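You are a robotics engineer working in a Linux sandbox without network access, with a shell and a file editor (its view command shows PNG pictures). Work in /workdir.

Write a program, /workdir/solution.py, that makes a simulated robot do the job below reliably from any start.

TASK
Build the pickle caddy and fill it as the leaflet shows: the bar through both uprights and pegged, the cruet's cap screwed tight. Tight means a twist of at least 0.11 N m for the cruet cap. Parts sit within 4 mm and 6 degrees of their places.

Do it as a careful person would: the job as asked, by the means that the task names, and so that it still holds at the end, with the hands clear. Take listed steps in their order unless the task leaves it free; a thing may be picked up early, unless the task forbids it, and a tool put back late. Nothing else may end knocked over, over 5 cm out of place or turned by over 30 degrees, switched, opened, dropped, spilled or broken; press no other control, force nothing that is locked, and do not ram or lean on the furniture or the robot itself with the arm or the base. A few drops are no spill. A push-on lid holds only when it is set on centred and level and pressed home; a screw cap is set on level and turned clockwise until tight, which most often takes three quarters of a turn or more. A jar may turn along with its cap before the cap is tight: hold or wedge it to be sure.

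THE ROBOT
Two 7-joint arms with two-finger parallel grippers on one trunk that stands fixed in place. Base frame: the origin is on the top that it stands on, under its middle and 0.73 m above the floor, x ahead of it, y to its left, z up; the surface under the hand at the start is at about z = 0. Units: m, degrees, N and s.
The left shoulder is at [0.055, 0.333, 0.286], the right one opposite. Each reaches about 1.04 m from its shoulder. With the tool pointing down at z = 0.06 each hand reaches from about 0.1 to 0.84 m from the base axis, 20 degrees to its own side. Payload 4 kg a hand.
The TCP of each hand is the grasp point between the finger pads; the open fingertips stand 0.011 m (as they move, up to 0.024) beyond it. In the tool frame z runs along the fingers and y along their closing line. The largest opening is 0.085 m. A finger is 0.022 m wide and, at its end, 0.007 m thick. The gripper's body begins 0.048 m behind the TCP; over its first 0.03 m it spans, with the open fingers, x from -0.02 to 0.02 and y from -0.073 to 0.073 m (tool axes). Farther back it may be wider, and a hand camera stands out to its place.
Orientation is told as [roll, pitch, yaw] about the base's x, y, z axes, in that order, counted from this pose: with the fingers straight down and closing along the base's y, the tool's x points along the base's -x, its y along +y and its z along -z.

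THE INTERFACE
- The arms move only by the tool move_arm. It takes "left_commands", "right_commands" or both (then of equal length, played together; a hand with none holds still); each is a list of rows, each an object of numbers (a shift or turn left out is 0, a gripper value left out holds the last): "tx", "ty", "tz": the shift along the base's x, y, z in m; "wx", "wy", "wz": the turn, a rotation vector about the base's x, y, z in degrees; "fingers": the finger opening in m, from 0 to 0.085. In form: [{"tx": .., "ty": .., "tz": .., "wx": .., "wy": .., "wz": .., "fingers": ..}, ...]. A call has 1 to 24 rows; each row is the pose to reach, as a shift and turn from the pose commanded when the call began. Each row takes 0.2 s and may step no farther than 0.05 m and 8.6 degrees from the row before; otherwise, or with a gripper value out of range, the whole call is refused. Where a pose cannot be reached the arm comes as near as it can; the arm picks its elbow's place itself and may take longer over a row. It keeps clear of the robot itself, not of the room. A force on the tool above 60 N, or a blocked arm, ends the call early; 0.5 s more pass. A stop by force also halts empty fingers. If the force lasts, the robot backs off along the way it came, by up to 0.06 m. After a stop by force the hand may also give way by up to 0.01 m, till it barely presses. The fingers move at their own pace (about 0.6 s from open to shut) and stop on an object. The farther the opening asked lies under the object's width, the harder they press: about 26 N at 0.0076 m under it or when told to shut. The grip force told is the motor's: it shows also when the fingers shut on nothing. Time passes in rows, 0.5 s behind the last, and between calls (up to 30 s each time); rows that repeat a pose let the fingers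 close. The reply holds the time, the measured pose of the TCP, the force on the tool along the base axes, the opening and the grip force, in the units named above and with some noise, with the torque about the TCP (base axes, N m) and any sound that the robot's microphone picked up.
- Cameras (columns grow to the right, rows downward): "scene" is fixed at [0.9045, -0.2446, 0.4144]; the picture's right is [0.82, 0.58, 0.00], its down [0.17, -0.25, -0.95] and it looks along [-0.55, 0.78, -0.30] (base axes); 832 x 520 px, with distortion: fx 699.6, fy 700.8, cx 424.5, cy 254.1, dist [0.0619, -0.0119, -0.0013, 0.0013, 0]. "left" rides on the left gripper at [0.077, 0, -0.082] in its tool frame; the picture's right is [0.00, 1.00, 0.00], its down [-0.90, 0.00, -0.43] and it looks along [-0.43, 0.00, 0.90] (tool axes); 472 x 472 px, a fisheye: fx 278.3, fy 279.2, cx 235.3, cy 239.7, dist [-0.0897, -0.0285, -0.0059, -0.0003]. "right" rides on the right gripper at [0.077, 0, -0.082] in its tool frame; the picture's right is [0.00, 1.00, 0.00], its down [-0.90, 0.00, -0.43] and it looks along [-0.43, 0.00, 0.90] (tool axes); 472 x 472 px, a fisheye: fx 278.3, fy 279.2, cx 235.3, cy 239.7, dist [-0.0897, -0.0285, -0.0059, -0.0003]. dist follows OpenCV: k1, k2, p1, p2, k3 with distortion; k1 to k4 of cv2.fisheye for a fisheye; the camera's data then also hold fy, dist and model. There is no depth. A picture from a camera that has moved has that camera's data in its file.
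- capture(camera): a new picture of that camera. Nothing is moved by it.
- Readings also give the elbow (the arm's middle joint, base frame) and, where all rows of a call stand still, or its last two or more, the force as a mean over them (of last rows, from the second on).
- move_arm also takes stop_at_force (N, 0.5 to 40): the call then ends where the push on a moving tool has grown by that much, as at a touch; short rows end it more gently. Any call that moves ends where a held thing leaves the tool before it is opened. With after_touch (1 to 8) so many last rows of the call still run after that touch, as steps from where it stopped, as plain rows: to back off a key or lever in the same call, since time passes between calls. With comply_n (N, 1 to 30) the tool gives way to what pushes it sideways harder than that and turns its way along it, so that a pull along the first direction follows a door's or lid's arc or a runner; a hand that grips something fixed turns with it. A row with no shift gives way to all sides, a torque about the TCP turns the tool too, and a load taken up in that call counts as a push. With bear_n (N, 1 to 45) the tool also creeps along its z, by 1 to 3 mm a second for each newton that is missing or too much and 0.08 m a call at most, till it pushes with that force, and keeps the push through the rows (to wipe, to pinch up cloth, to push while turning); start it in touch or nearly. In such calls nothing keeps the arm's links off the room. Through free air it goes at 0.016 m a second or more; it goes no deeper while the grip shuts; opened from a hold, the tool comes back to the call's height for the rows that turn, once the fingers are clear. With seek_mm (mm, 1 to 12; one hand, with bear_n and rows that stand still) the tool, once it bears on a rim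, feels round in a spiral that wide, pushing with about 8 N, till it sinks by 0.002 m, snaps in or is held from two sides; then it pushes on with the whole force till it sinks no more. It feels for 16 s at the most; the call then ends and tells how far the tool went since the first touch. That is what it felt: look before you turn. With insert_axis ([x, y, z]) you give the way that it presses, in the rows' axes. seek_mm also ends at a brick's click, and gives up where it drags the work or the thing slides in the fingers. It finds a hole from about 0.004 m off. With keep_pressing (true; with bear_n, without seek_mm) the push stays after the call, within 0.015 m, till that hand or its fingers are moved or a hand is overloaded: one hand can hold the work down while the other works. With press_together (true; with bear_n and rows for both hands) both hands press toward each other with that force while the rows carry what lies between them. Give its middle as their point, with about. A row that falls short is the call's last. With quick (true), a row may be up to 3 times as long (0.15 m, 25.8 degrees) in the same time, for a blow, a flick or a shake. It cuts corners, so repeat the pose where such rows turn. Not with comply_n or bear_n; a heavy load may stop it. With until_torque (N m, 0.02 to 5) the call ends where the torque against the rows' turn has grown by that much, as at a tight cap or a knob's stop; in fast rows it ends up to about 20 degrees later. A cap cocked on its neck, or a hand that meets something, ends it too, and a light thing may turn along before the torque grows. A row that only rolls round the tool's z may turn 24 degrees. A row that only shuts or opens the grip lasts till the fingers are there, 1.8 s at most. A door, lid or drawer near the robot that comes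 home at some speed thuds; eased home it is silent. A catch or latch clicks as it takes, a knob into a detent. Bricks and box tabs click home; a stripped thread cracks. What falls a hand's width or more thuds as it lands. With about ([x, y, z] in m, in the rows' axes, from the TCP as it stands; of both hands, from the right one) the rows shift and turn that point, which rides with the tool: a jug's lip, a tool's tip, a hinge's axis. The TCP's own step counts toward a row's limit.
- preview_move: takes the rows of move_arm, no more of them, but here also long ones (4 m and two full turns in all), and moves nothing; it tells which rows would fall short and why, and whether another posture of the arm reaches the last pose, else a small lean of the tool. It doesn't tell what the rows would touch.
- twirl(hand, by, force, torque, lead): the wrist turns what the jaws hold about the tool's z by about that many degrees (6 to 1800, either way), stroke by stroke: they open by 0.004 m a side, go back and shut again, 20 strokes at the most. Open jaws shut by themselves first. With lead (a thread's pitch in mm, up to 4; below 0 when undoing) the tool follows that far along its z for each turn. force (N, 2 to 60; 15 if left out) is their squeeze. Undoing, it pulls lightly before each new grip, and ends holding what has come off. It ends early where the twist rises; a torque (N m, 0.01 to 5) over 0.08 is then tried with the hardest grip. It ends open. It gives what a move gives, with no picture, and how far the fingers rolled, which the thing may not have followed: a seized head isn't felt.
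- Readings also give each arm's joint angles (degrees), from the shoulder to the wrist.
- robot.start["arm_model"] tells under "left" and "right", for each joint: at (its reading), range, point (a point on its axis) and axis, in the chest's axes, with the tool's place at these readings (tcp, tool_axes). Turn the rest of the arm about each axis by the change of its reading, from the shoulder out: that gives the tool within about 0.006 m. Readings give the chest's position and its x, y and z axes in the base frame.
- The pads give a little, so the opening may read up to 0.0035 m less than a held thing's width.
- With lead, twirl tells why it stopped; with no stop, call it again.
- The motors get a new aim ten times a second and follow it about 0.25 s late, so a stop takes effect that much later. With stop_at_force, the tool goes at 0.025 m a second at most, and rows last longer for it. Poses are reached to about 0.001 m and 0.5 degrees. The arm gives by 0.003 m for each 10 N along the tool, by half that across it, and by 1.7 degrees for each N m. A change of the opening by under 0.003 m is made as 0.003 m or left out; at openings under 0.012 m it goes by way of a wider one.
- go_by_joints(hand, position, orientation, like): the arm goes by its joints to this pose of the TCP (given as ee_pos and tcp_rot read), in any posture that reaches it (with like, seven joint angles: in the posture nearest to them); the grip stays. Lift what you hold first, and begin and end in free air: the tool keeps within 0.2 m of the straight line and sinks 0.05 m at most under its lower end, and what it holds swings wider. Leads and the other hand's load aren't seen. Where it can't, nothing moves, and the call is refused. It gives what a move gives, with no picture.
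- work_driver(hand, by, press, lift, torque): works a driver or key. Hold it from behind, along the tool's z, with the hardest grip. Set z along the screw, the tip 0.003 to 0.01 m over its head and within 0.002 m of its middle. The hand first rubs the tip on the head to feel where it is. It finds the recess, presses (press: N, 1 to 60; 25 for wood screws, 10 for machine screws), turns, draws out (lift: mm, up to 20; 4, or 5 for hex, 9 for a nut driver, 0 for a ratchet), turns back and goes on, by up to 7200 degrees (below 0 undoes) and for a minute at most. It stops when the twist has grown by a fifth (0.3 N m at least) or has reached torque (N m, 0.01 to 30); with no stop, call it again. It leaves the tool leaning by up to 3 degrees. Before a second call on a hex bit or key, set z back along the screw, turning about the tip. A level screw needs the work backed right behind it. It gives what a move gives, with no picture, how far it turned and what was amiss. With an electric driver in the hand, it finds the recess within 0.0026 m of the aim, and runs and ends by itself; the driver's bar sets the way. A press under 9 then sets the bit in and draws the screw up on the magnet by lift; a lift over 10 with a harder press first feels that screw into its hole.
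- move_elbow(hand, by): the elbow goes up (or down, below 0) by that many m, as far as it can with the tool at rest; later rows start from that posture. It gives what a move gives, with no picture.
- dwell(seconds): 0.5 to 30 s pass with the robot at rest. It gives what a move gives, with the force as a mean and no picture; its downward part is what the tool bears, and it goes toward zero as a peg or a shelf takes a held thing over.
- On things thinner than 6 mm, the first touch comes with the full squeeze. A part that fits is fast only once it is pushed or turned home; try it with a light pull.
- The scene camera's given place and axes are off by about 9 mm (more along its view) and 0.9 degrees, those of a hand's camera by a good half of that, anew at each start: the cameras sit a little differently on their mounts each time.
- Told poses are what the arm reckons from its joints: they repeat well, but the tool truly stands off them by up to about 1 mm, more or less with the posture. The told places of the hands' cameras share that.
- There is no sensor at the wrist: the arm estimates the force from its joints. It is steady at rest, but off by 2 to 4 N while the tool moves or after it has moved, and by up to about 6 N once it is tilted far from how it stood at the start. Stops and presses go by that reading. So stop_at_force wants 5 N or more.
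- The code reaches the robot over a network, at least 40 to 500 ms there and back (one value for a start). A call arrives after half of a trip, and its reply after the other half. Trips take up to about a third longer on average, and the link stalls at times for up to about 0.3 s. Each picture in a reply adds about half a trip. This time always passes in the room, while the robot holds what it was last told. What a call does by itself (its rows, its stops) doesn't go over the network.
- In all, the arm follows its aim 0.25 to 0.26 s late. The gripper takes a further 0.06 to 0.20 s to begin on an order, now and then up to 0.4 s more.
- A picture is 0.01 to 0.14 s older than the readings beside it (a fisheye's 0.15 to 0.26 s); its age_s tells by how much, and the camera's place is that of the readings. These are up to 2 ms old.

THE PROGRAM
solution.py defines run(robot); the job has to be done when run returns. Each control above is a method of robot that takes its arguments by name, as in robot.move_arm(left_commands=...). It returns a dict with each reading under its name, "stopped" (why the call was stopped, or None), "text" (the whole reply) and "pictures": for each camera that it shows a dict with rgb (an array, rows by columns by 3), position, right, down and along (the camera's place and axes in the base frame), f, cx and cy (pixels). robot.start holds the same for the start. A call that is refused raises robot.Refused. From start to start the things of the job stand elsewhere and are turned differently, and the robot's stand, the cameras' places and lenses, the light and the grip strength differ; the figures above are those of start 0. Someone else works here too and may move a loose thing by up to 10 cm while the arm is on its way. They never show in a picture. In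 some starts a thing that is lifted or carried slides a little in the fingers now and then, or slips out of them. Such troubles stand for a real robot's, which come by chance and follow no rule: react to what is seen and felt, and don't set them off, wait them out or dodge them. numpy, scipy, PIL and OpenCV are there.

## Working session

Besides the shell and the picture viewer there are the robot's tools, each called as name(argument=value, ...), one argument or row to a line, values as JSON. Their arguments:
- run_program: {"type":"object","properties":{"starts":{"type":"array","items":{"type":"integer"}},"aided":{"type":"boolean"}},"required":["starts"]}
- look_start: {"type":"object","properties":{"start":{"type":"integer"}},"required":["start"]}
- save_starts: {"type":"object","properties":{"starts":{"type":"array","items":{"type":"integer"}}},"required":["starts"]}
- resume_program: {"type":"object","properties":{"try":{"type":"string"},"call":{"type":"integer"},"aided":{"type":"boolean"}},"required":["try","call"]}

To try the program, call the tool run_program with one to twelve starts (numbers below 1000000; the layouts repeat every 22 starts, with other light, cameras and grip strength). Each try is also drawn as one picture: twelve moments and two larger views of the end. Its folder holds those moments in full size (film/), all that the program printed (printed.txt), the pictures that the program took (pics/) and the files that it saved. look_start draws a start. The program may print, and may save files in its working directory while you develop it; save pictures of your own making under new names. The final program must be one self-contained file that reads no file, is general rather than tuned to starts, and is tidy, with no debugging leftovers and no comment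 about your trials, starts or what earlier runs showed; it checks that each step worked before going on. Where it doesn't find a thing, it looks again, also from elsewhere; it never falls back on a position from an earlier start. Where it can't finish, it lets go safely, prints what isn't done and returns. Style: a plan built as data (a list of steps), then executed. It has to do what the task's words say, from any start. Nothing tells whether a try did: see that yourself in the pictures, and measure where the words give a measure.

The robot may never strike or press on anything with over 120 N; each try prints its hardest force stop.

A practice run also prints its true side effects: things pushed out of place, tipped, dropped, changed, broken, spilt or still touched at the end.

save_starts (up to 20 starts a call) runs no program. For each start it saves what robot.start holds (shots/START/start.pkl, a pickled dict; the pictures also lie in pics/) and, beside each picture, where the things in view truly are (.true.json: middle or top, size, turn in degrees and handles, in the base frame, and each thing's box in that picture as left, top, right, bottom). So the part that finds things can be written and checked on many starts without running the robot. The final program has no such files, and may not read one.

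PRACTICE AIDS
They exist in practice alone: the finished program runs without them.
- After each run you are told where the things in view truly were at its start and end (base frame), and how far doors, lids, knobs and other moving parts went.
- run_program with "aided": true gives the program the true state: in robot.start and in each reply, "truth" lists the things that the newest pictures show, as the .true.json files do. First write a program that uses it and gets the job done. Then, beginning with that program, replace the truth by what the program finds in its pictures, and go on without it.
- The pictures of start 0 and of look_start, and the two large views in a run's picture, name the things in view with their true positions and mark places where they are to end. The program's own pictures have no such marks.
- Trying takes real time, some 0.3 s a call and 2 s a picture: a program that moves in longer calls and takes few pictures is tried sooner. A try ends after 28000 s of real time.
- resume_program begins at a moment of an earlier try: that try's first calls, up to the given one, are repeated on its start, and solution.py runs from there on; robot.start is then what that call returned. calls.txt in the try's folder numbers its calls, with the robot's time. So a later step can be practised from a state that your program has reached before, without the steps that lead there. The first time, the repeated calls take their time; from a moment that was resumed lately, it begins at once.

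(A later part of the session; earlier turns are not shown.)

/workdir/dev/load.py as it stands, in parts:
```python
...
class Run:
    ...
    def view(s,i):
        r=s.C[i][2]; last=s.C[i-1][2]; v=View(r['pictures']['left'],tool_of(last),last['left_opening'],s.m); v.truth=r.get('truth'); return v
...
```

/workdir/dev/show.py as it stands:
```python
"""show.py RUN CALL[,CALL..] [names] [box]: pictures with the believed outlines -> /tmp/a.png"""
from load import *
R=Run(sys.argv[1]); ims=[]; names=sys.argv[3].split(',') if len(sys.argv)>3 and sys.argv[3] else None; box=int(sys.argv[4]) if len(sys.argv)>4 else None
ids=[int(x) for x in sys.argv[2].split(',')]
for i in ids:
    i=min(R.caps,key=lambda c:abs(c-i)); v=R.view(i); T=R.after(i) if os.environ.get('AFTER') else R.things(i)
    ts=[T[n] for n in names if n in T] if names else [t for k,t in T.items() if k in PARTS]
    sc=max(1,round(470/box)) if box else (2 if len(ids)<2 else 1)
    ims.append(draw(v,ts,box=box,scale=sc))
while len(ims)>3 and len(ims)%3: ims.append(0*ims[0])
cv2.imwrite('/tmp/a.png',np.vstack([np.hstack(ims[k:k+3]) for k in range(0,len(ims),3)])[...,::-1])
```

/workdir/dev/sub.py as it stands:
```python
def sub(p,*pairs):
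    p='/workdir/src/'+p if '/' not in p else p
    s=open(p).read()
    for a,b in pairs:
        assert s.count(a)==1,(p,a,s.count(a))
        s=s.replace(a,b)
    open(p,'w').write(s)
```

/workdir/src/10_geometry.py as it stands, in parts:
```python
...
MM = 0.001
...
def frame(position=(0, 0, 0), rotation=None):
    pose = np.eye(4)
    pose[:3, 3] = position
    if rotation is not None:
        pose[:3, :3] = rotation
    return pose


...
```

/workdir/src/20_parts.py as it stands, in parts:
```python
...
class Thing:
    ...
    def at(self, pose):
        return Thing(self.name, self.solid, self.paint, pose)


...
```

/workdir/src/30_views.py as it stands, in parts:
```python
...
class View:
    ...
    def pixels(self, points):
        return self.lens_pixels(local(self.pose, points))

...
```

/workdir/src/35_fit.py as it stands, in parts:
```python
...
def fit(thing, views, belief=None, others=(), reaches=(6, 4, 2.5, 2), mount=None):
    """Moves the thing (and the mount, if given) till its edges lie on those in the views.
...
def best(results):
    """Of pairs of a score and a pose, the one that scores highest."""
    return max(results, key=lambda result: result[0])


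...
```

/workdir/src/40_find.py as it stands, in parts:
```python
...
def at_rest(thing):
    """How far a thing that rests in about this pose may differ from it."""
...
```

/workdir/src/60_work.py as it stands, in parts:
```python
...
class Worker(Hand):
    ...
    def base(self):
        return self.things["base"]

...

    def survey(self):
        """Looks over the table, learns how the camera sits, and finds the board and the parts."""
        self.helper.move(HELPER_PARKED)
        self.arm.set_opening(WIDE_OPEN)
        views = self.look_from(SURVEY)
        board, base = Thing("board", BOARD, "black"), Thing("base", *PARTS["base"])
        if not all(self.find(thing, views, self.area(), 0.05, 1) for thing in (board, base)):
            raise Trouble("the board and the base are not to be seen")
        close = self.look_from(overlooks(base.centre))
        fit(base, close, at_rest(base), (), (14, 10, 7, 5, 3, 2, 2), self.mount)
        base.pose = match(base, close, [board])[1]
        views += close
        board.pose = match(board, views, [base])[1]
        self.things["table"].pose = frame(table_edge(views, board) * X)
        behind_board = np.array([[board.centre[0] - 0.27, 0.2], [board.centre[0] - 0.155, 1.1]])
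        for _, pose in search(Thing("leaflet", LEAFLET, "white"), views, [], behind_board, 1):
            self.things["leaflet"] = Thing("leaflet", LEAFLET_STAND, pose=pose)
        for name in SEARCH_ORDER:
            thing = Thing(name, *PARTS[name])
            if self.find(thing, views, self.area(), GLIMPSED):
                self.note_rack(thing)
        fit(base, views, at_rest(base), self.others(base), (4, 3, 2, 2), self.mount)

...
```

```bash
cd /workdir/dev; export OMP_NUM_THREADS=1 OPENBLAS_NUM_THREADS=1; python3 - <<'E'
from sub import sub
sub('60_work.py',('''        fit(base, close, at_rest(base), (), (14, 10, 7, 5, 3, 2, 2), self.mount)
''','''        self.learn_mount(base, close)
'''),('''    def survey(self):
''','''    def learn_mount(self, base, views):
        """Fits the base and the camera's mount together, from several first guesses at the mount."""
        def trial(x, y):
            seen, self.mount.offset = base.at(base.pose), frame((x * MM, y * MM, 0))
            score = fit(seen, views, at_rest(seen), (), (14, 10, 7, 5, 3, 2, 2), self.mount)
            return score, seen.pose, self.mount.offset

        _, base.pose, self.mount.offset = best(trial(x, y) for x in (0, -8, 8) for y in (0, -8, 8))

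    def survey(self):
'''))
sub('35_fit.py',('''    """Of pairs of a score and a pose, the one that scores highest."""''','''    """Of results that begin with a score, the one that scores highest."""'''))
E
cd ..; grep -n "==== STEP peg 1" runs/028_start41/log.txt; awk '/==== STEP peg 1/{f=1} f' runs/028_start41/log.txt | grep -v "dwel\|capt" | cut -c1-190 | head -90
```

```text
704:==== STEP peg 1 call 518 t773
==== STEP peg 1 call 518 t773
FIND_STRAYS set()
  #519 move 9  t776 (458.9 926.7 132.6) (-3.8 17.6 -171.0) F(1.2 -0.5 0.1) T(0.11 0.21 0.03) op25.2 (-59 55 4 54 -18 58 60) 
  #522 move 5  t780 (497.5 911.2 130.4) (-15.6 -9.3 171.5) F(0.2 0.3 -0.2) T(-0.03 0.04 0.11) op25.2 (-42 63 17 38 2 72 58) 
LOCATE 0.78 peg 1 (487.6 938.4 37.9) T0.2 err(0.6 -0.6 -0.1) trueT0 yawerr-1.1 sc(78 78 21 17) cpu0
TAKE peg 1 cost6.6 grip[0, 0, 45] tilt15 roll-39>-68
  #525 move 13  t785 (488.6 919.8 124.3) (0.0 14.5 -91.2) F(-0.3 2.2 0.3) T(-0.27 -0.03 -0.05) op42.5 (-41 61 29 46 -19 66 -29) 
  #528 move 1  t788 (489.5 923.0 114.8) (-0.3 15.0 -90.9) F(-0.5 2.1 -0.5) T(-0.37 0.10 -0.07) op42.5 (-40 62 30 45 -18 65 -30) 
  #529 move 9 stop_a=8 t790 (486.5 934.1 74.0) (-0.3 15.0 -90.9) F(-0.1 -0.1 1.7) T(-0.05 0.08 0.11) op42.5 (-42 65 29 45 -19 61 -30) 
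  #530 move 1  t792 (486.8 933.6 74.1) (-0.5 15.3 -91.3) F(1.4 0.5 1.0) T(-0.16 0.40 0.13) op24.1 (-41 65 29 46 -19 61 -30) 
TAKE peg 1 (487.6 938.5 37.8) T0.3 err(0.6 -0.5 -0.2) trueT0 yawerr-1.0 sc(76 78) cpu0
  #531 move 4  t793 (487.1 933.2 98.3) (-0.5 15.3 -91.2) F(-1.0 0.7 -1.3) T(-0.02 0.05 -0.28) op24.1 (-42 64 29 44 -18 64 -30) 
  #532 move 17  t797 (404.8 548.5 234.7) (0.0 15.0 -90.8) F(-0.4 1.3 -0.1) T(-0.11 0.12 0.03) op24.1 (11 16 42 108 3 52 -62) 
SEE_BASE base (405.2 650.1 24.0) T0.0 err(0.2 -0.9 0.0) trueT0 yawerr0.3 sc(92) cpu0
SEE_LOAD True slide0.0 peg 1 (406.1 553.3 198.8) T0.3 err(1.1 -0.7 -0.2) trueT1 yawerr-0.6 inhand(-11.6 1.3 61.4)(15.1 -0.2 -55.3) sc(10 23 38 12 47 11) cpu1
SEE_BAR bar (405.9 655.9 142.0) T0.0 err(-0.1 3.9 0.0) trueT0 yawerr0.3 seat(5.8 -0.6 130.0) sc(86) cpu0
  #535 move 2  t800 (403.3 550.5 215.1) (0.0 15.0 -90.8) F(0.5 1.0 0.0) T(-0.21 0.35 0.07) op24.1 (10 18 42 110 2 49 -61) 
  #536 move 14 stop_a=7 t803 (403.1 551.0 189.3) (-0.3 15.4 -90.9) F(-0.8 0.9 2.8) T(-0.09 0.13 0.01) op24.1 (9 20 41 113 0 44 -60) 
INSERT height -1.0 sc(23 38 12 47 11 86) cpu1
  #537 move 1  t804 (403.2 551.0 188.1) (-0.4 15.4 -90.9) F(0.3 0.9 0.9) T(-0.10 0.19 -0.01) op33.3 (9 20 41 113 0 44 -60) 
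  #538 move 4  t806 (403.0 538.3 236.3) (-0.3 15.5 -90.9) F(0.8 0.4 -0.7) T(-0.08 0.29 0.00) op33.3 (14 15 43 109 4 53 -64) 
SEE_BASE base (405.3 650.1 24.0) T0.0 err(0.3 -0.9 0.0) trueT0 yawerr0.3 sc(92) cpu0
IS_SEATED False peg 1 (404.7 556.0 154.0) T0.0 err(0.7 3.0 0.0) trueT0 yawerr-0.7 sc(17) cpu0
  #541 move 2  t808 (405.3 556.0 253.3) (0.2 0.0 -89.9) F(-0.8 0.1 -0.2) T(0.05 -0.11 0.04) op33.3 (-6 19 37 97 -12 68 -44) 
  #544 move 11  t812 (404.5 555.8 252.7) (0.0 0.1 -170.2) F(-1.1 -0.2 -0.4) T(0.19 0.01 -0.04) op33.3 (-18 17 20 97 -6 67 30) 
IS_SEATED False peg 1 (404.7 556.0 154.0) T0.0 err(0.7 3.0 0.0) trueT0 yawerr-0.7 sc(79) cpu0
!!!! TROUBLE the peg 1 does not sit in its seat
RECOVER 
  #547 move 3  t815 (404.4 555.4 283.3) (0.0 0.2 -170.1) F(0.5 1.8 0.1) T(-0.30 0.25 -0.08) op33.3 (-18 16 21 93 -6 72 30) 
FIND_STRAYS set()
  #548 move 2  t816 (404.4 556.1 251.9) (0.0 0.0 -170.0) F(-0.8 0.5 0.7) T(-0.06 0.01 0.25) op33.3 (-18 17 20 97 -6 67 30) 
  #551 move 11  t820 (405.1 556.6 252.7) (0.2 -0.3 -89.9) F(-0.6 1.1 -1.8) T(-0.22 0.15 -0.04) op33.3 (-7 19 36 97 -12 68 -44) 
LOCATE 0.77 peg 1 (404.9 552.6 153.6) T2.2 err(0.9 -0.4 -0.4) trueT0 yawerr-0.1 sc(77 0 15 16) cpu0
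TAKE peg 1 cost4.0 grip[0, 0, 44] tilt2 roll32>33
  #554 move 12  t825 (402.5 550.6 241.0) (-1.5 1.9 179.7) F(-1.7 0.7 0.4) T(-0.15 -0.16 -0.07) op25.2 (-19 16 17 101 -5 61 38) 
  #557 move 1  t827 (403.6 551.5 231.1) (-0.4 0.2 179.5) F(-0.7 0.9 0.3) T(-0.26 -0.03 0.06) op25.2 (-20 18 17 100 -6 62 39) 
  #558 move 9 stop_a=8 t829 (404.0 551.9 190.3) (-0.1 -0.3 179.4) F(-0.6 0.5 -1.4) T(-0.12 0.03 0.05) op25.2 (-19 21 18 104 -8 56 41) 
  #559 move 1  t831 (404.5 552.1 190.6) (-0.1 -0.3 179.4) F(0.1 0.0 -0.7) T(-0.10 0.08 0.03) op6.8 (-19 21 18 104 -8 56 41) 
TAKE peg 1 (404.3 552.1 153.6) T0.3 err(0.3 -0.9 -0.4) trueT0 yawerr-0.5 sc(66 66) cpu0
  #560 move 4  t832 (404.9 552.2 215.2) (-0.1 -0.2 179.4) F(-0.1 0.6 -2.1) T(-0.17 0.16 -0.18) op6.8 (-19 20 19 101 -7 60 40) 
  #561 move 6  t834 (404.2 556.1 234.0) (0.2 0.2 179.5) F(0.2 0.2 -0.6) T(-0.16 0.18 -0.05) op6.8 (-20 18 19 99 -7 64 41) 
SEE_BASE base (405.8 650.4 24.0) T0.0 err(0.8 -0.6 0.0) trueT0 yawerr0.3 sc(94) cpu0
SEE_LOAD True slide-0.0 peg 1 (403.8 555.3 197.5) T0.6 err(-0.2 -0.7 -0.5) trueT1 yawerr0.5 inhand(-0.3 0.5 63.0)(-0.4 0.1 -57.3) sc(67) cpu0
SEE_BAR bar (405.5 655.1 142.0) T0.0 err(0.5 4.1 0.0) trueT0 yawerr-0.1 seat(4.8 0.4 130.0) sc(77) cpu0
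  #564 move 2  t836 (405.5 556.7 226.4) (-0.3 -0.1 178.9) F(-2.5 2.2 17.8) T(-0.57 -0.07 0.09) op6.8 (-20 19 18 100 -6 62 41) 
  #565 move 19 stop_a=7 t839 (405.1 555.3 202.2) (0.4 -0.5 178.7) F(-0.3 0.9 -1.9) T(-0.13 0.11 -0.02) op6.8 (-20 21 18 102 -7 59 42) ["stopped in row 13 (left hand): the force on the tool c
  #566 move 7 stop_a=7 t841 (404.1 556.1 198.4) (0.4 -0.6 178.7) F(-1.2 0.7 0.4) T(-0.18 -0.01 0.00) op6.8 (-20 21 18 102 -7 58 42) ["stopped in row 5 (left hand): the force on the tool chan
INSERT height 7.4 sc(94 67 77) cpu0
  #567 move 1  t842 (404.2 555.7 198.3) (0.4 -0.6 178.7) F(0.0 1.2 -1.3) T(-0.22 0.22 0.00) op16.3 (-20 21 18 102 -7 58 42) ['heard: thud, thud']
  #568 move 4  t843 (403.8 555.8 248.2) (0.3 -0.5 178.7) F(-0.6 1.5 0.0) T(-0.27 0.09 -0.10) op16.3 (-20 18 18 97 -6 67 41) 
SEE_BASE base (405.8 650.2 24.0) T0.0 err(0.8 -0.8 0.0) trueT0 yawerr0.3 sc(93) cpu0
IS_SEATED False peg 1 (403.6 555.0 154.0) T0.0 err(0.6 51.0 138.0) trueT90 yawerr79.9 sc(5) cpu0
  #571 move 2  t846 (404.0 554.7 253.5) (0.1 -0.1 170.2) F(0.0 1.9 -0.5) T(-0.29 0.11 -0.08) op16.3 (-21 17 16 97 -5 67 48) 
  #574 move 11  t850 (403.8 555.1 253.0) (-0.2 0.0 -109.9) F(-0.8 1.0 -0.9) T(-0.14 -0.05 -0.07) op16.3 (-10 18 31 97 -10 67 -26) 
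IS_SEATED False peg 1 (403.6 555.0 154.0) T0.0 err(0.6 51.0 138.0) trueT90 yawerr79.9 sc(7) cpu0
!!!! TROUBLE the peg 1 does not sit in its seat
RECOVER 
  #577 move 3  t852 (403.7 554.7 283.7) (-0.1 0.1 -110.0) F(-0.6 3.3 -0.5) T(-0.36 0.03 -0.16) op16.3 (-9 16 32 94 -9 72 -27) 
FIND_STRAYS {'peg 1'}
  #578 move 2  t854 (404.3 555.2 251.8) (-0.2 0.0 -110.1) F(-1.1 1.5 -0.5) T(-0.22 -0.03 0.04) op16.3 (-10 18 31 97 -10 67 -26) 
  #581 move 11  t858 (402.5 555.0 252.7) (-0.2 0.1 170.0) F(-0.1 -0.5 -2.0) T(-0.07 0.03 0.01) op16.3 (-22 17 15 98 -5 66 48) 
LOCATE 0.82 peg 1 (403.7 503.9 15.5) T90.0 err(0.7 -0.1 -0.5) trueT90 yawerr19.5 sc(25 82 28 39 22 22) cpu1
  #584 move 9  t862 (432.1 492.2 109.4) (2.8 -18.0 149.4) F(-0.5 1.7 1.4) T(-0.32 0.00 0.23) op16.3 (-8 37 12 97 5 60 45) 
  #587 move 6  t865 (391.9 475.3 109.5) (-16.1 -8.1 131.1) F(0.1 3.0 2.2) T(-0.47 0.10 0.16) op16.3 (2 21 17 131 26 20 40) 
LOCATE 0.72 peg 1 (403.3 504.1 15.4) T90.1 err(0.3 0.1 -0.6) trueT90 yawerr-48.0 sc(73 72 23 72 26) cpu0
SET_RIGHT peg 1
GET_HELP False peg 1 (403.3 504.1 15.4) T90.1 err(0.3 0.1 -0.6) trueT90 yawerr-48.0 sc() cpu1
!!!! TROUBLE the peg 1 cannot be reached
RECOVER 
  #590 move 2  t885 (388.1 467.0 137.7) (-16.1 -8.1 131.1) F(0.1 2.4 -0.6) T(-0.30 0.09 -0.13) op16.3 (3 16 15 130 24 27 41) 
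FIND_STRAYS set()
  #591 move 3  t887 (415.9 475.7 109.0) (-5.7 -17.3 131.0) F(0.6 -0.3 0.0) T(-0.02 0.25 0.07) op16.3 (0 29 12 114 18 43 46) 
  #594 move 12  t891 (391.7 476.1 109.4) (-10.9 14.4 -151.5) F(0.4 1.9 -1.4) T(-0.16 0.01 -0.06) op16.3 (17 23 37 132 -0 18 -13) 
LOCATE 0.71 peg 1 (403.3 504.0 15.6) T90.2 err(0.3 -0.0 -0.4) trueT90 yawerr-29.3 sc(70 71 20 71 23) cpu0
SET_RIGHT peg 1
GET_HELP False peg 1 (403.3 504.0 15.6) T90.2 err(0.3 -0.0 -0.4) trueT90 yawerr-29.3 sc() cpu1
!!!! TROUBLE the peg 1 cannot be reached
RECOVER 
  #597 move 3  t911 (387.6 467.6 138.1) (-11.0 14.3 -151.7) F(0.5 2.8 -1.1) T(-0.30 0.19 -0.24) op16.3 (24 18 43 131 3 24 -17) 
FIND_STRAYS set()
  #598 move 2  t912 (391.0 476.3 108.9) (-11.0 13.9 -151.2) F(0.5 1.4 0.5) T(-0.20 0.07 0.07) op16.3 (17 23 37 131 -1 18 -13) 
  #601 move 10  t916 (432.4 492.3 109.9) (2.1 -17.8 149.7) F(-2.0 0.4 0.2) T(-0.03 -0.11 0.04) op16.3 (-9 37 10 98 6 60 44) 
LOCATE 0.72 peg 1 (403.5 504.2 15.5) T90.1 err(0.5 0.2 -0.5) trueT90 yawerr-55.9 sc(74 72 21 72 25) cpu0
SET_RIGHT peg 1
GET_HELP False peg 1 (403.5 504.2 15.5) T90.1 err(0.5 0.2 -0.5) trueT90 yawerr-55.9 sc() cpu0
!!!! TROUBLE the peg 1 cannot be reached
==== FAILED peg 1 t917
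RECOVER 
  #604 move 3  t937 (439.7 488.0 139.1) (1.9 -17.8 149.8) F(-0.9 1.0 -0.7) T(-0.13 0.09 -0.04) op16.3 (-8 34 10 95 6 65 43) 
  #605 move 6  t938 (440.4 487.8 279.9) (1.9 -17.7 149.9) F(-0.2 0.9 0.3) T(-0.25 0.13 -0.06) op16.3 (-8 26 10 82 7 87 46) 
```

```bash
cd /workdir; grep -n "FIND_RESTING_BAR\|SEE_BAR" runs/028_start41/log.txt | cut -c1-200; grep -h "SEE_BAR" runs/02[678]_*/log.txt | sed 's/.*err(\([^)]*\)).*seat(\([^)]*\)).*sc(\(.*\)).*/\1 | \2 | \3/' | awk '{e=sqrt($1*$1+$2*$2); if(e>1.4) print e, $0}' | sort -n | tail -20; grep -h "SEE_BAR" runs/02[678]_*/log.txt | wc -l; cd dev; python3 show.py 028_start41 534,540,563 "bar" 300
```

```text
661:FIND_RESTING_BAR bar (405.4 560.3 142.0) T0.0 err(0.4 -0.7 0.0) trueT0 yawerr-0.2 seat(-90.0 -0.7 130.0) sc(94 82 83 82) cpu2
702:FIND_RESTING_BAR bar (406.0 652.5 142.0) T0.0 err(-0.0 0.5 0.0) trueT0 yawerr0.2 seat(1.9 -0.3 130.0) sc(95 75 75 74) cpu1
727:SEE_BAR bar (405.9 655.9 142.0) T0.0 err(-0.1 3.9 0.0) trueT0 yawerr0.3 seat(5.8 -0.6 130.0) sc(86) cpu0
769:SEE_BAR bar (405.5 655.1 142.0) T0.0 err(0.5 4.1 0.0) trueT0 yawerr-0.1 seat(4.8 0.4 130.0) sc(77) cpu0
3.17805 -0.7 -3.1 0.0 | -2.1 -0.3 130.0 | 80
3.20624 0.2 -3.2 0.0 | -2.4 -0.1 130.0 | 81
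3.25576 -0.6 -3.2 0.0 | -2.4 -0.3 130.0 | 79
3.27567 -0.7 -3.2 0.0 | -2.3 -0.3 130.0 | 80
3.30606 0.2 -3.3 0.0 | -2.8 -0.0 130.0 | 80
3.31361 0.3 -3.3 0.0 | -2.6 -0.3 130.0 | 84
3.3541 -0.6 -3.3 0.0 | -2.5 -0.3 130.0 | 80
3.40147 0.1 -3.4 0.0 | -2.6 -0.2 130.0 | 81
3.42345 0.4 -3.4 0.0 | -2.5 -0.3 130.0 | 77
3.60555 0.2 -3.6 0.0 | -2.9 -0.2 130.0 | 82
3.7054 0.2 -3.7 0.0 | -2.7 -0.1 130.0 | 81
3.83275 0.5 -3.8 0.0 | -4.2 0.1 130.0 | 77
3.90128 -0.1 3.9 0.0 | 5.8 -0.6 130.0 | 86
3.92046 0.4 -3.9 0.0 | -2.8 -0.2 130.0 | 79
4.11096 0.3 -4.1 0.0 | -3.5 -0.2 130.0 | 82
4.13038 0.5 4.1 0.0 | 4.8 0.4 130.0 | 77
4.41022 0.3 -4.4 0.0 | -3.8 0.3 130.0 | 75
4.41814 0.4 -4.4 0.0 | -3.8 0.3 130.0 | 76
4.50999 0.3 -4.5 0.0 | -3.8 0.4 130.0 | 81
4.60977 0.3 -4.6 0.0 | -3.9 0.3 130.0 | 77
127
```

View /tmp/a.png

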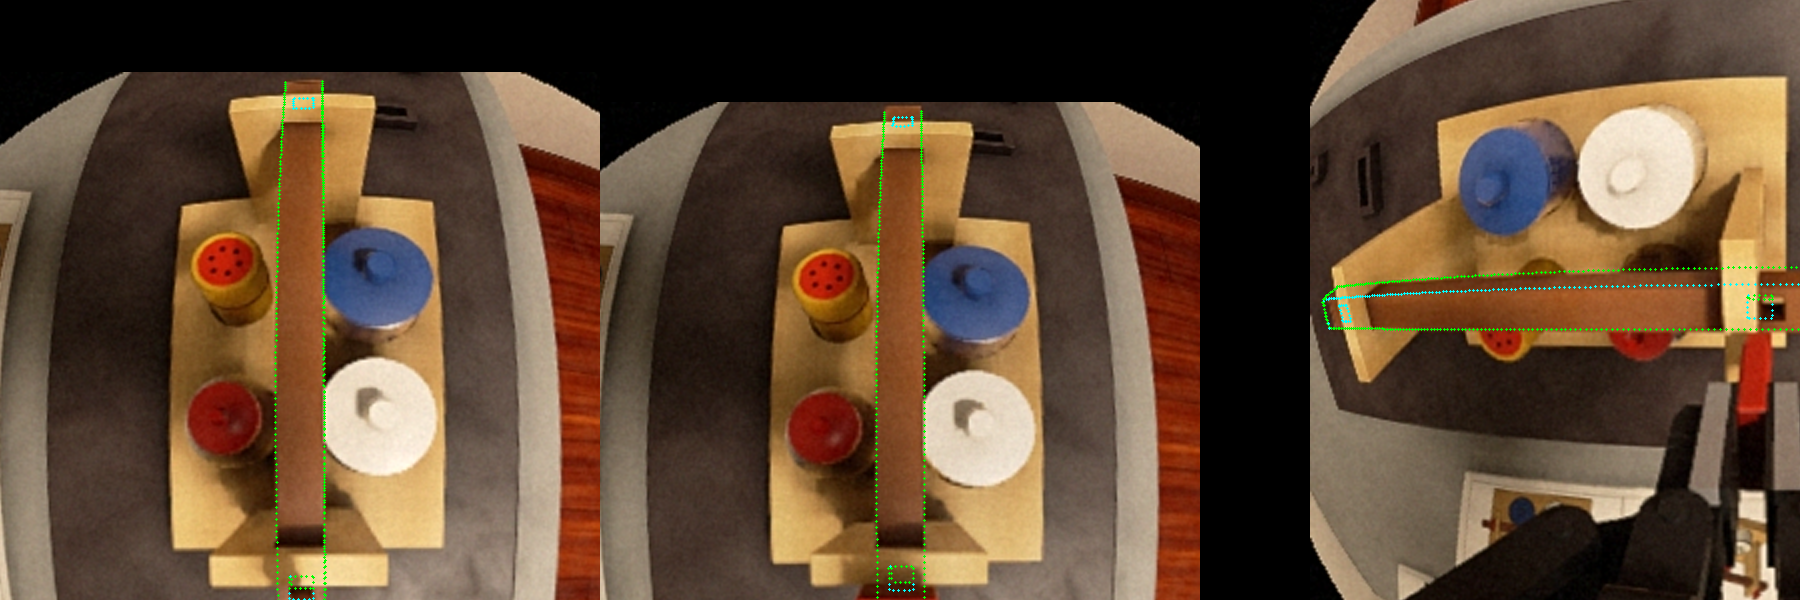

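```bash
cd /workdir; for d in runs/02[678]_*; do grep "FIND_RESTING_BAR" $d/log.txt | tail -1 | sed 's/.*err(\([^)]*\)).*seat(\([^)]*\)).*sc(\(.*\)).*/\1 | \2/' ; done | paste - - - | column -t; grep -A14 "^SURVEY" runs/028_start56/log.txt; awk '/==== STEP cap/{f=1} f' runs/028_start56/log.txt | grep -v "dwel\|capt" | cut -c1-170 | head -40
```

```text
SURVEY table (-932.4 0.0 -15.0) T0.0
    board (359.6 650.8 6.0) T0.0
    base (451.8 703.2 24.0) T0.0 err(-0.2 0.2 0.0) trueT0 yawerr0.2
    leaflet (16.8 496.9 76.8) T54.0
    upright 1 (429.8 850.4 85.4) T0.2 err(1.8 -0.6 0.4) trueT0 yawerr0.1
    upright 2 (428.2 450.4 85.0) T0.1 err(-1.8 -0.6 -0.0) trueT0 yawerr-1.0
    bar (248.7 651.8 20.0) T0.0 err(-0.3 1.8 -0.0) trueT0 yawerr-0.3
    shaker (216.0 1000.1 52.0) T0.0 err(1.0 1.1 0.0) trueT0
    cruet (482.5 210.6 23.0) T90.0 err(-0.5 -2.4 -0.0) trueT90
    blue lid (202.3 926.5 24.6) T28.0 err(1.3 0.5 1.6) trueT32
    blue crock (301.0 820.1 38.0) T0.0 err(-1.0 -0.9 -0.0) trueT0
    white crock (348.3 510.1 38.0) T0.0 err(0.3 0.1 -0.0) trueT0
    white lid (323.7 355.6 25.0) T0.0 err(-0.3 -0.4 -0.0) trueT0
    cap (460.5 955.1 31.0) T91.3 err(307.5 611.1 19.0) trueT133
    peg 1 (459.1 940.1 38.0) T0.1 err(1.1 -0.9 -0.0) trueT0 yawerr0.5
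==== STEP cap call 288 t515
FIND_STRAYS set()
  #289 move 14  t520 (433.5 944.3 123.1) (-4.2 17.5 -171.1) F(2.8 0.1 0.3) T(-0.05 0.29 0.05) op54.9 (-61 56 7 54 -21 58 64) 
  #292 move 12  t525 (432.3 943.5 123.1) (16.8 6.7 -88.6) F(2.3 0.2 0.0) T(-0.11 0.22 0.03) op54.9 (-55 56 24 55 -37 62 -9) 
LOCATE 0.08 cap (460.5 955.1 31.0) T91.3 err(307.5 611.1 19.0) trueT133 sc(2 5 7 5 6 5) cpu5
  #295 move 1  t534 (432.6 943.7 123.0) (16.8 6.7 -89.2) F(1.9 -1.2 -0.5) T(0.13 0.15 0.06) op54.9 (-55 57 23 55 -36 62 -9) 
  #298 move 6  t538 (448.9 927.4 122.3) (-5.5 17.3 -130.8) F(0.2 -0.2 -1.3) T(-0.06 -0.18 0.05) op54.9 (-45 53 24 63 -20 50 18) 
LOCATE 0.09 cap (460.5 955.1 31.0) T91.3 err(307.5 611.1 19.0) trueT133 sc(4 7 12 3 9 2) cpu3
  #301 move 16  t546 (299.5 850.4 280.3) (0.0 -0.1 -10.2) F(1.3 -1.2 -2.3) T(0.00 0.09 0.07) op85.3 (-43 44 54 58 -34 92 -84) 
  #302 move 1  t547 (299.9 849.5 279.9) (-0.1 0.0 -9.8) F(1.7 -1.2 -2.9) T(0.02 0.17 0.08) op85.3 (-43 44 54 58 -34 92 -84) 
  #305 move 7  t550 (329.8 619.7 279.2) (0.0 -0.1 -19.8) F(2.4 2.1 -2.1) T(-0.32 0.40 -0.05) op85.3 (-2 20 62 98 -18 74 -92) 
  #308 move 10  t555 (329.8 400.3 280.4) (0.0 0.3 -89.6) F(2.9 0.9 -0.2) T(-0.12 0.25 0.17) op85.3 (28 -4 40 115 3 68 -79) 
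  #311 move 5  t558 (340.4 219.5 279.9) (0.1 -0.1 -109.8) F(1.5 1.2 -1.3) T(-0.16 0.00 0.06) op85.3 (42 1 22 111 -0 68 -91) 
  #314 move 11  t562 (369.7 399.8 279.6) (0.0 0.0 -179.8) F(3.2 -0.3 1.2) T(0.18 0.22 -0.01) op85.3 (20 3 35 109 -2 68 16) 
  #317 move 8  t566 (359.6 640.3 280.0) (-0.1 0.0 179.8) F(2.6 -2.0 -1.8) T(0.13 0.20 0.04) op85.3 (-13 22 47 91 -16 75 63) 
  #320 move 6  t570 (339.8 860.8 280.6) (0.0 -0.1 179.8) F(0.3 0.0 0.3) T(-0.05 -0.11 0.07) op85.3 (-46 46 44 49 -30 94 78) 
  #323 move 12  t575 (280.0 949.4 260.0) (-2.7 -14.7 100.5) F(3.0 -0.2 -2.4) T(0.08 0.10 0.10) op85.3 (-55 42 28 59 -16 69 158) 
!!!! TROUBLE the cap is not to be seen
RECOVER 
  #326 move 3  t579 (280.0 941.8 288.7) (-2.6 -14.7 100.5) F(2.0 0.9 -0.3) T(-0.16 0.23 0.06) op85.3 (-55 40 28 57 -15 72 158) 
FIND_STRAYS {'cap'}
  #327 move 13  t583 (433.2 943.4 122.5) (-4.1 17.6 -170.6) F(2.2 0.2 -0.1) T(-0.04 0.14 0.09) op85.3 (-50 58 36 55 -47 65 76) 
  #330 move 12  t587 (433.3 944.1 123.2) (17.0 6.6 -89.1) F(0.7 1.7 0.3) T(-0.28 0.02 -0.12) op85.3 (-47 61 46 55 -57 70 -1) 
LOCATE 0.09 cap (460.5 955.1 31.0) T91.3 err(307.5 611.1 19.0) trueT133 sc(6 2 5 5 3 3) cpu4
  #333 move 1  t594 (433.0 943.9 123.2) (16.7 7.0 -88.8) F(1.8 0.4 -1.0) T(-0.04 0.11 -0.01) op85.3 (-46 60 46 56 -57 69 -1) 
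  #336 move 6  t597 (448.9 926.6 122.8) (-5.8 17.0 -131.0) F(2.5 -1.3 -1.0) T(0.03 0.20 0.14) op85.3 (-35 58 48 63 -45 57 31) 
LOCATE 0.18 cap (460.5 955.1 31.0) T91.3 err(307.5 611.1 19.0) trueT133 sc(3 4 2 5 9 10) cpu5
  #339 move 1  t605 (448.8 927.2 122.6) (-5.8 17.0 -130.8) F(1.5 -1.0 -1.0) T(0.02 0.06 0.13) op85.3 (-35 58 48 63 -45 57 30) 
  #342 move 6  t609 (433.2 944.1 123.0) (17.0 6.9 -88.8) F(2.1 0.6 0.2) T(-0.17 0.14 -0.03) op85.3 (-46 61 47 56 -58 70 -1) 
LOCATE 0.11 cap (460.5 955.1 31.0) T91.3 err(307.5 611.1 19.0) trueT133 sc(5 2 7 7 2 8) cpu3
  #345 move 11  t616 (300.0 850.1 280.1) (0.1 0.2 -10.2) F(3.1 -0.5 -0.9) T(-0.11 0.36 -0.09) op85.3 (-38 50 72 59 -47 97 -77) 
  #346 move 1  t617 (300.0 850.2 279.6) (-0.4 -0.1 -9.7) F(0.4 -1.6 -1.1) T(0.12 -0.03 -0.04) op85.3 (-38 50 71 58 -47 98 -78) 
  #349 move 7  t621 (330.2 619.0 279.8) (0.4 -0.1 -20.1) F(1.9 0.8 -0.1) T(-0.13 0.13 0.04) op85.3 (8 33 88 98 -34 82 -75) 
  #352 move 10  t625 (329.7 399.8 280.0) (0.1 -0.1 -89.9) F(1.7 0.7 0.8) T(-0.24 0.19 0.00) op85.3 (77 18 113 115 -18 73 -47) 
  #355 move 5  t628 (340.1 219.6 280.1) (-0.1 0.2 -110.2) F(2.0 1.0 2.1) T(-0.24 0.18 0.03) op85.3 (97 29 109 112 -28 79 -50) 
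  #358 move 11  t633 (369.4 400.6 279.9) (0.0 -0.3 179.9) F(2.1 -2.2 -0.1) T(0.26 0.05 0.03) op85.3 (57 7 78 110 -7 69 24) 
  #361 move 8  t637 (360.3 639.9 279.9) (0.3 0.2 179.9) F(0.7 -0.5 -0.1) T(0.08 -0.03 -0.08) op85.3 (-4 27 64 91 -25 78 71) 
  #364 move 6  t640 (340.0 860.4 280.3) (0.1 0.2 -179.7) F(2.1 -2.2 0.6) T(0.29 0.14 0.02) op85.3 (-43 48 54 50 -38 96 81) 
  #367 move 12  t645 (280.5 950.1 260.3) (-2.8 -14.8 100.4) F(0.0 -1.7 0.6) T(0.20 -0.16 0.09) op85.3 (-50 43 40 60 -25 70 164) 
!!!! TROUBLE the cap is not to be seenbash: column: command not found
```

```bash
cd /workdir; for d in runs/02[678]_*; do grep "FIND_RESTING_BAR" $d/log.txt | tail -1 | sed 's/.*err(\([^)]*\)).*seat(\([^)]*\)).*sc(\(.*\)).*/\1 | \2/' ; done | paste - - - ; cd dev; export OMP_NUM_THREADS=1 OPENBLAS_NUM_THREADS=1; cat > t18.py <<'E'
from load import *
import sys
R=Run(sys.argv[1]); p=np.array(eval(sys.argv[2]))*MM
ims=[]
for c in R.caps[:11]:
    v=R.view(c); px=v.pixels(p[None])[0]
    im=v.rgb.copy(); cv2.circle(im,tuple(np.rint(px).astype(int)),14,(0,255,0),1)
    ims.append(im)
ims.append(ims[0]*0)
cv2.imwrite('/tmp/a.png',np.vstack([np.hstack(ims[i:i+4]) for i in (0,4,8)])[...,::-1])
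E
python3 t18.py 028_start56 "(153,344,12)"
```

```text
0.7 0.0 0.0 | -0.5 0.4 130.0	-0.3 -1.4 -0.0 | 0.6 0.7 130.0	-0.1 -0.2 0.0 | 0.5 -0.2 130.0
0.7 0.7 0.0 | -0.1 -0.1 130.0	-0.1 0.7 0.0 | -0.6 -0.5 130.0	1.3 -0.7 0.0 | -0.6 0.3 130.0
0.1 0.0 0.0 | 0.3 0.1 130.0	1.4 -0.5 0.0 | -1.1 0.2 130.0	0.4 -0.5 0.0 | -0.7 0.1 130.0
0.3 0.3 -0.0 | -0.0 0.3 130.0	0.2 -0.6 -0.0 | -0.1 -0.0 130.0	-0.2 -1.1 0.0 | 0.8 -0.2 130.0
0.7 0.1 -0.0 | -0.4 0.6 130.0	0.5 -0.2 0.0 | -1.1 0.2 130.0	-0.6 -1.2 0.0 | -1.8 0.6 130.0
0.6 -0.6 -0.0 | 0.4 0.3 130.0	1.1 0.6 0.0 | 1.4 0.7 130.0	0.7 1.0 0.0 | -0.4 0.1 130.0
-0.1 0.1 0.0 | -0.7 -0.0 130.0	2.3 -0.6 -0.0 | 0.6 -0.4 130.0	0.1 -0.5 0.0 | 1.1 0.3 130.0
0.3 -0.5 0.0 | 0.4 0.3 130.0	-0.0 0.5 0.0 | 1.9 -0.3 130.0	-0.3 0.9 0.0 | 0.7 0.4 130.0
-0.8 -0.4 0.0 | -1.9 0.1 130.0	0.3 2.4 0.0 | -1.6 0.2 130.0	-0.0 0.0 0.0 | -0.2 0.0 130.0
0.9 -0.4 0.0 | 0.5 -0.2 130.0		
```

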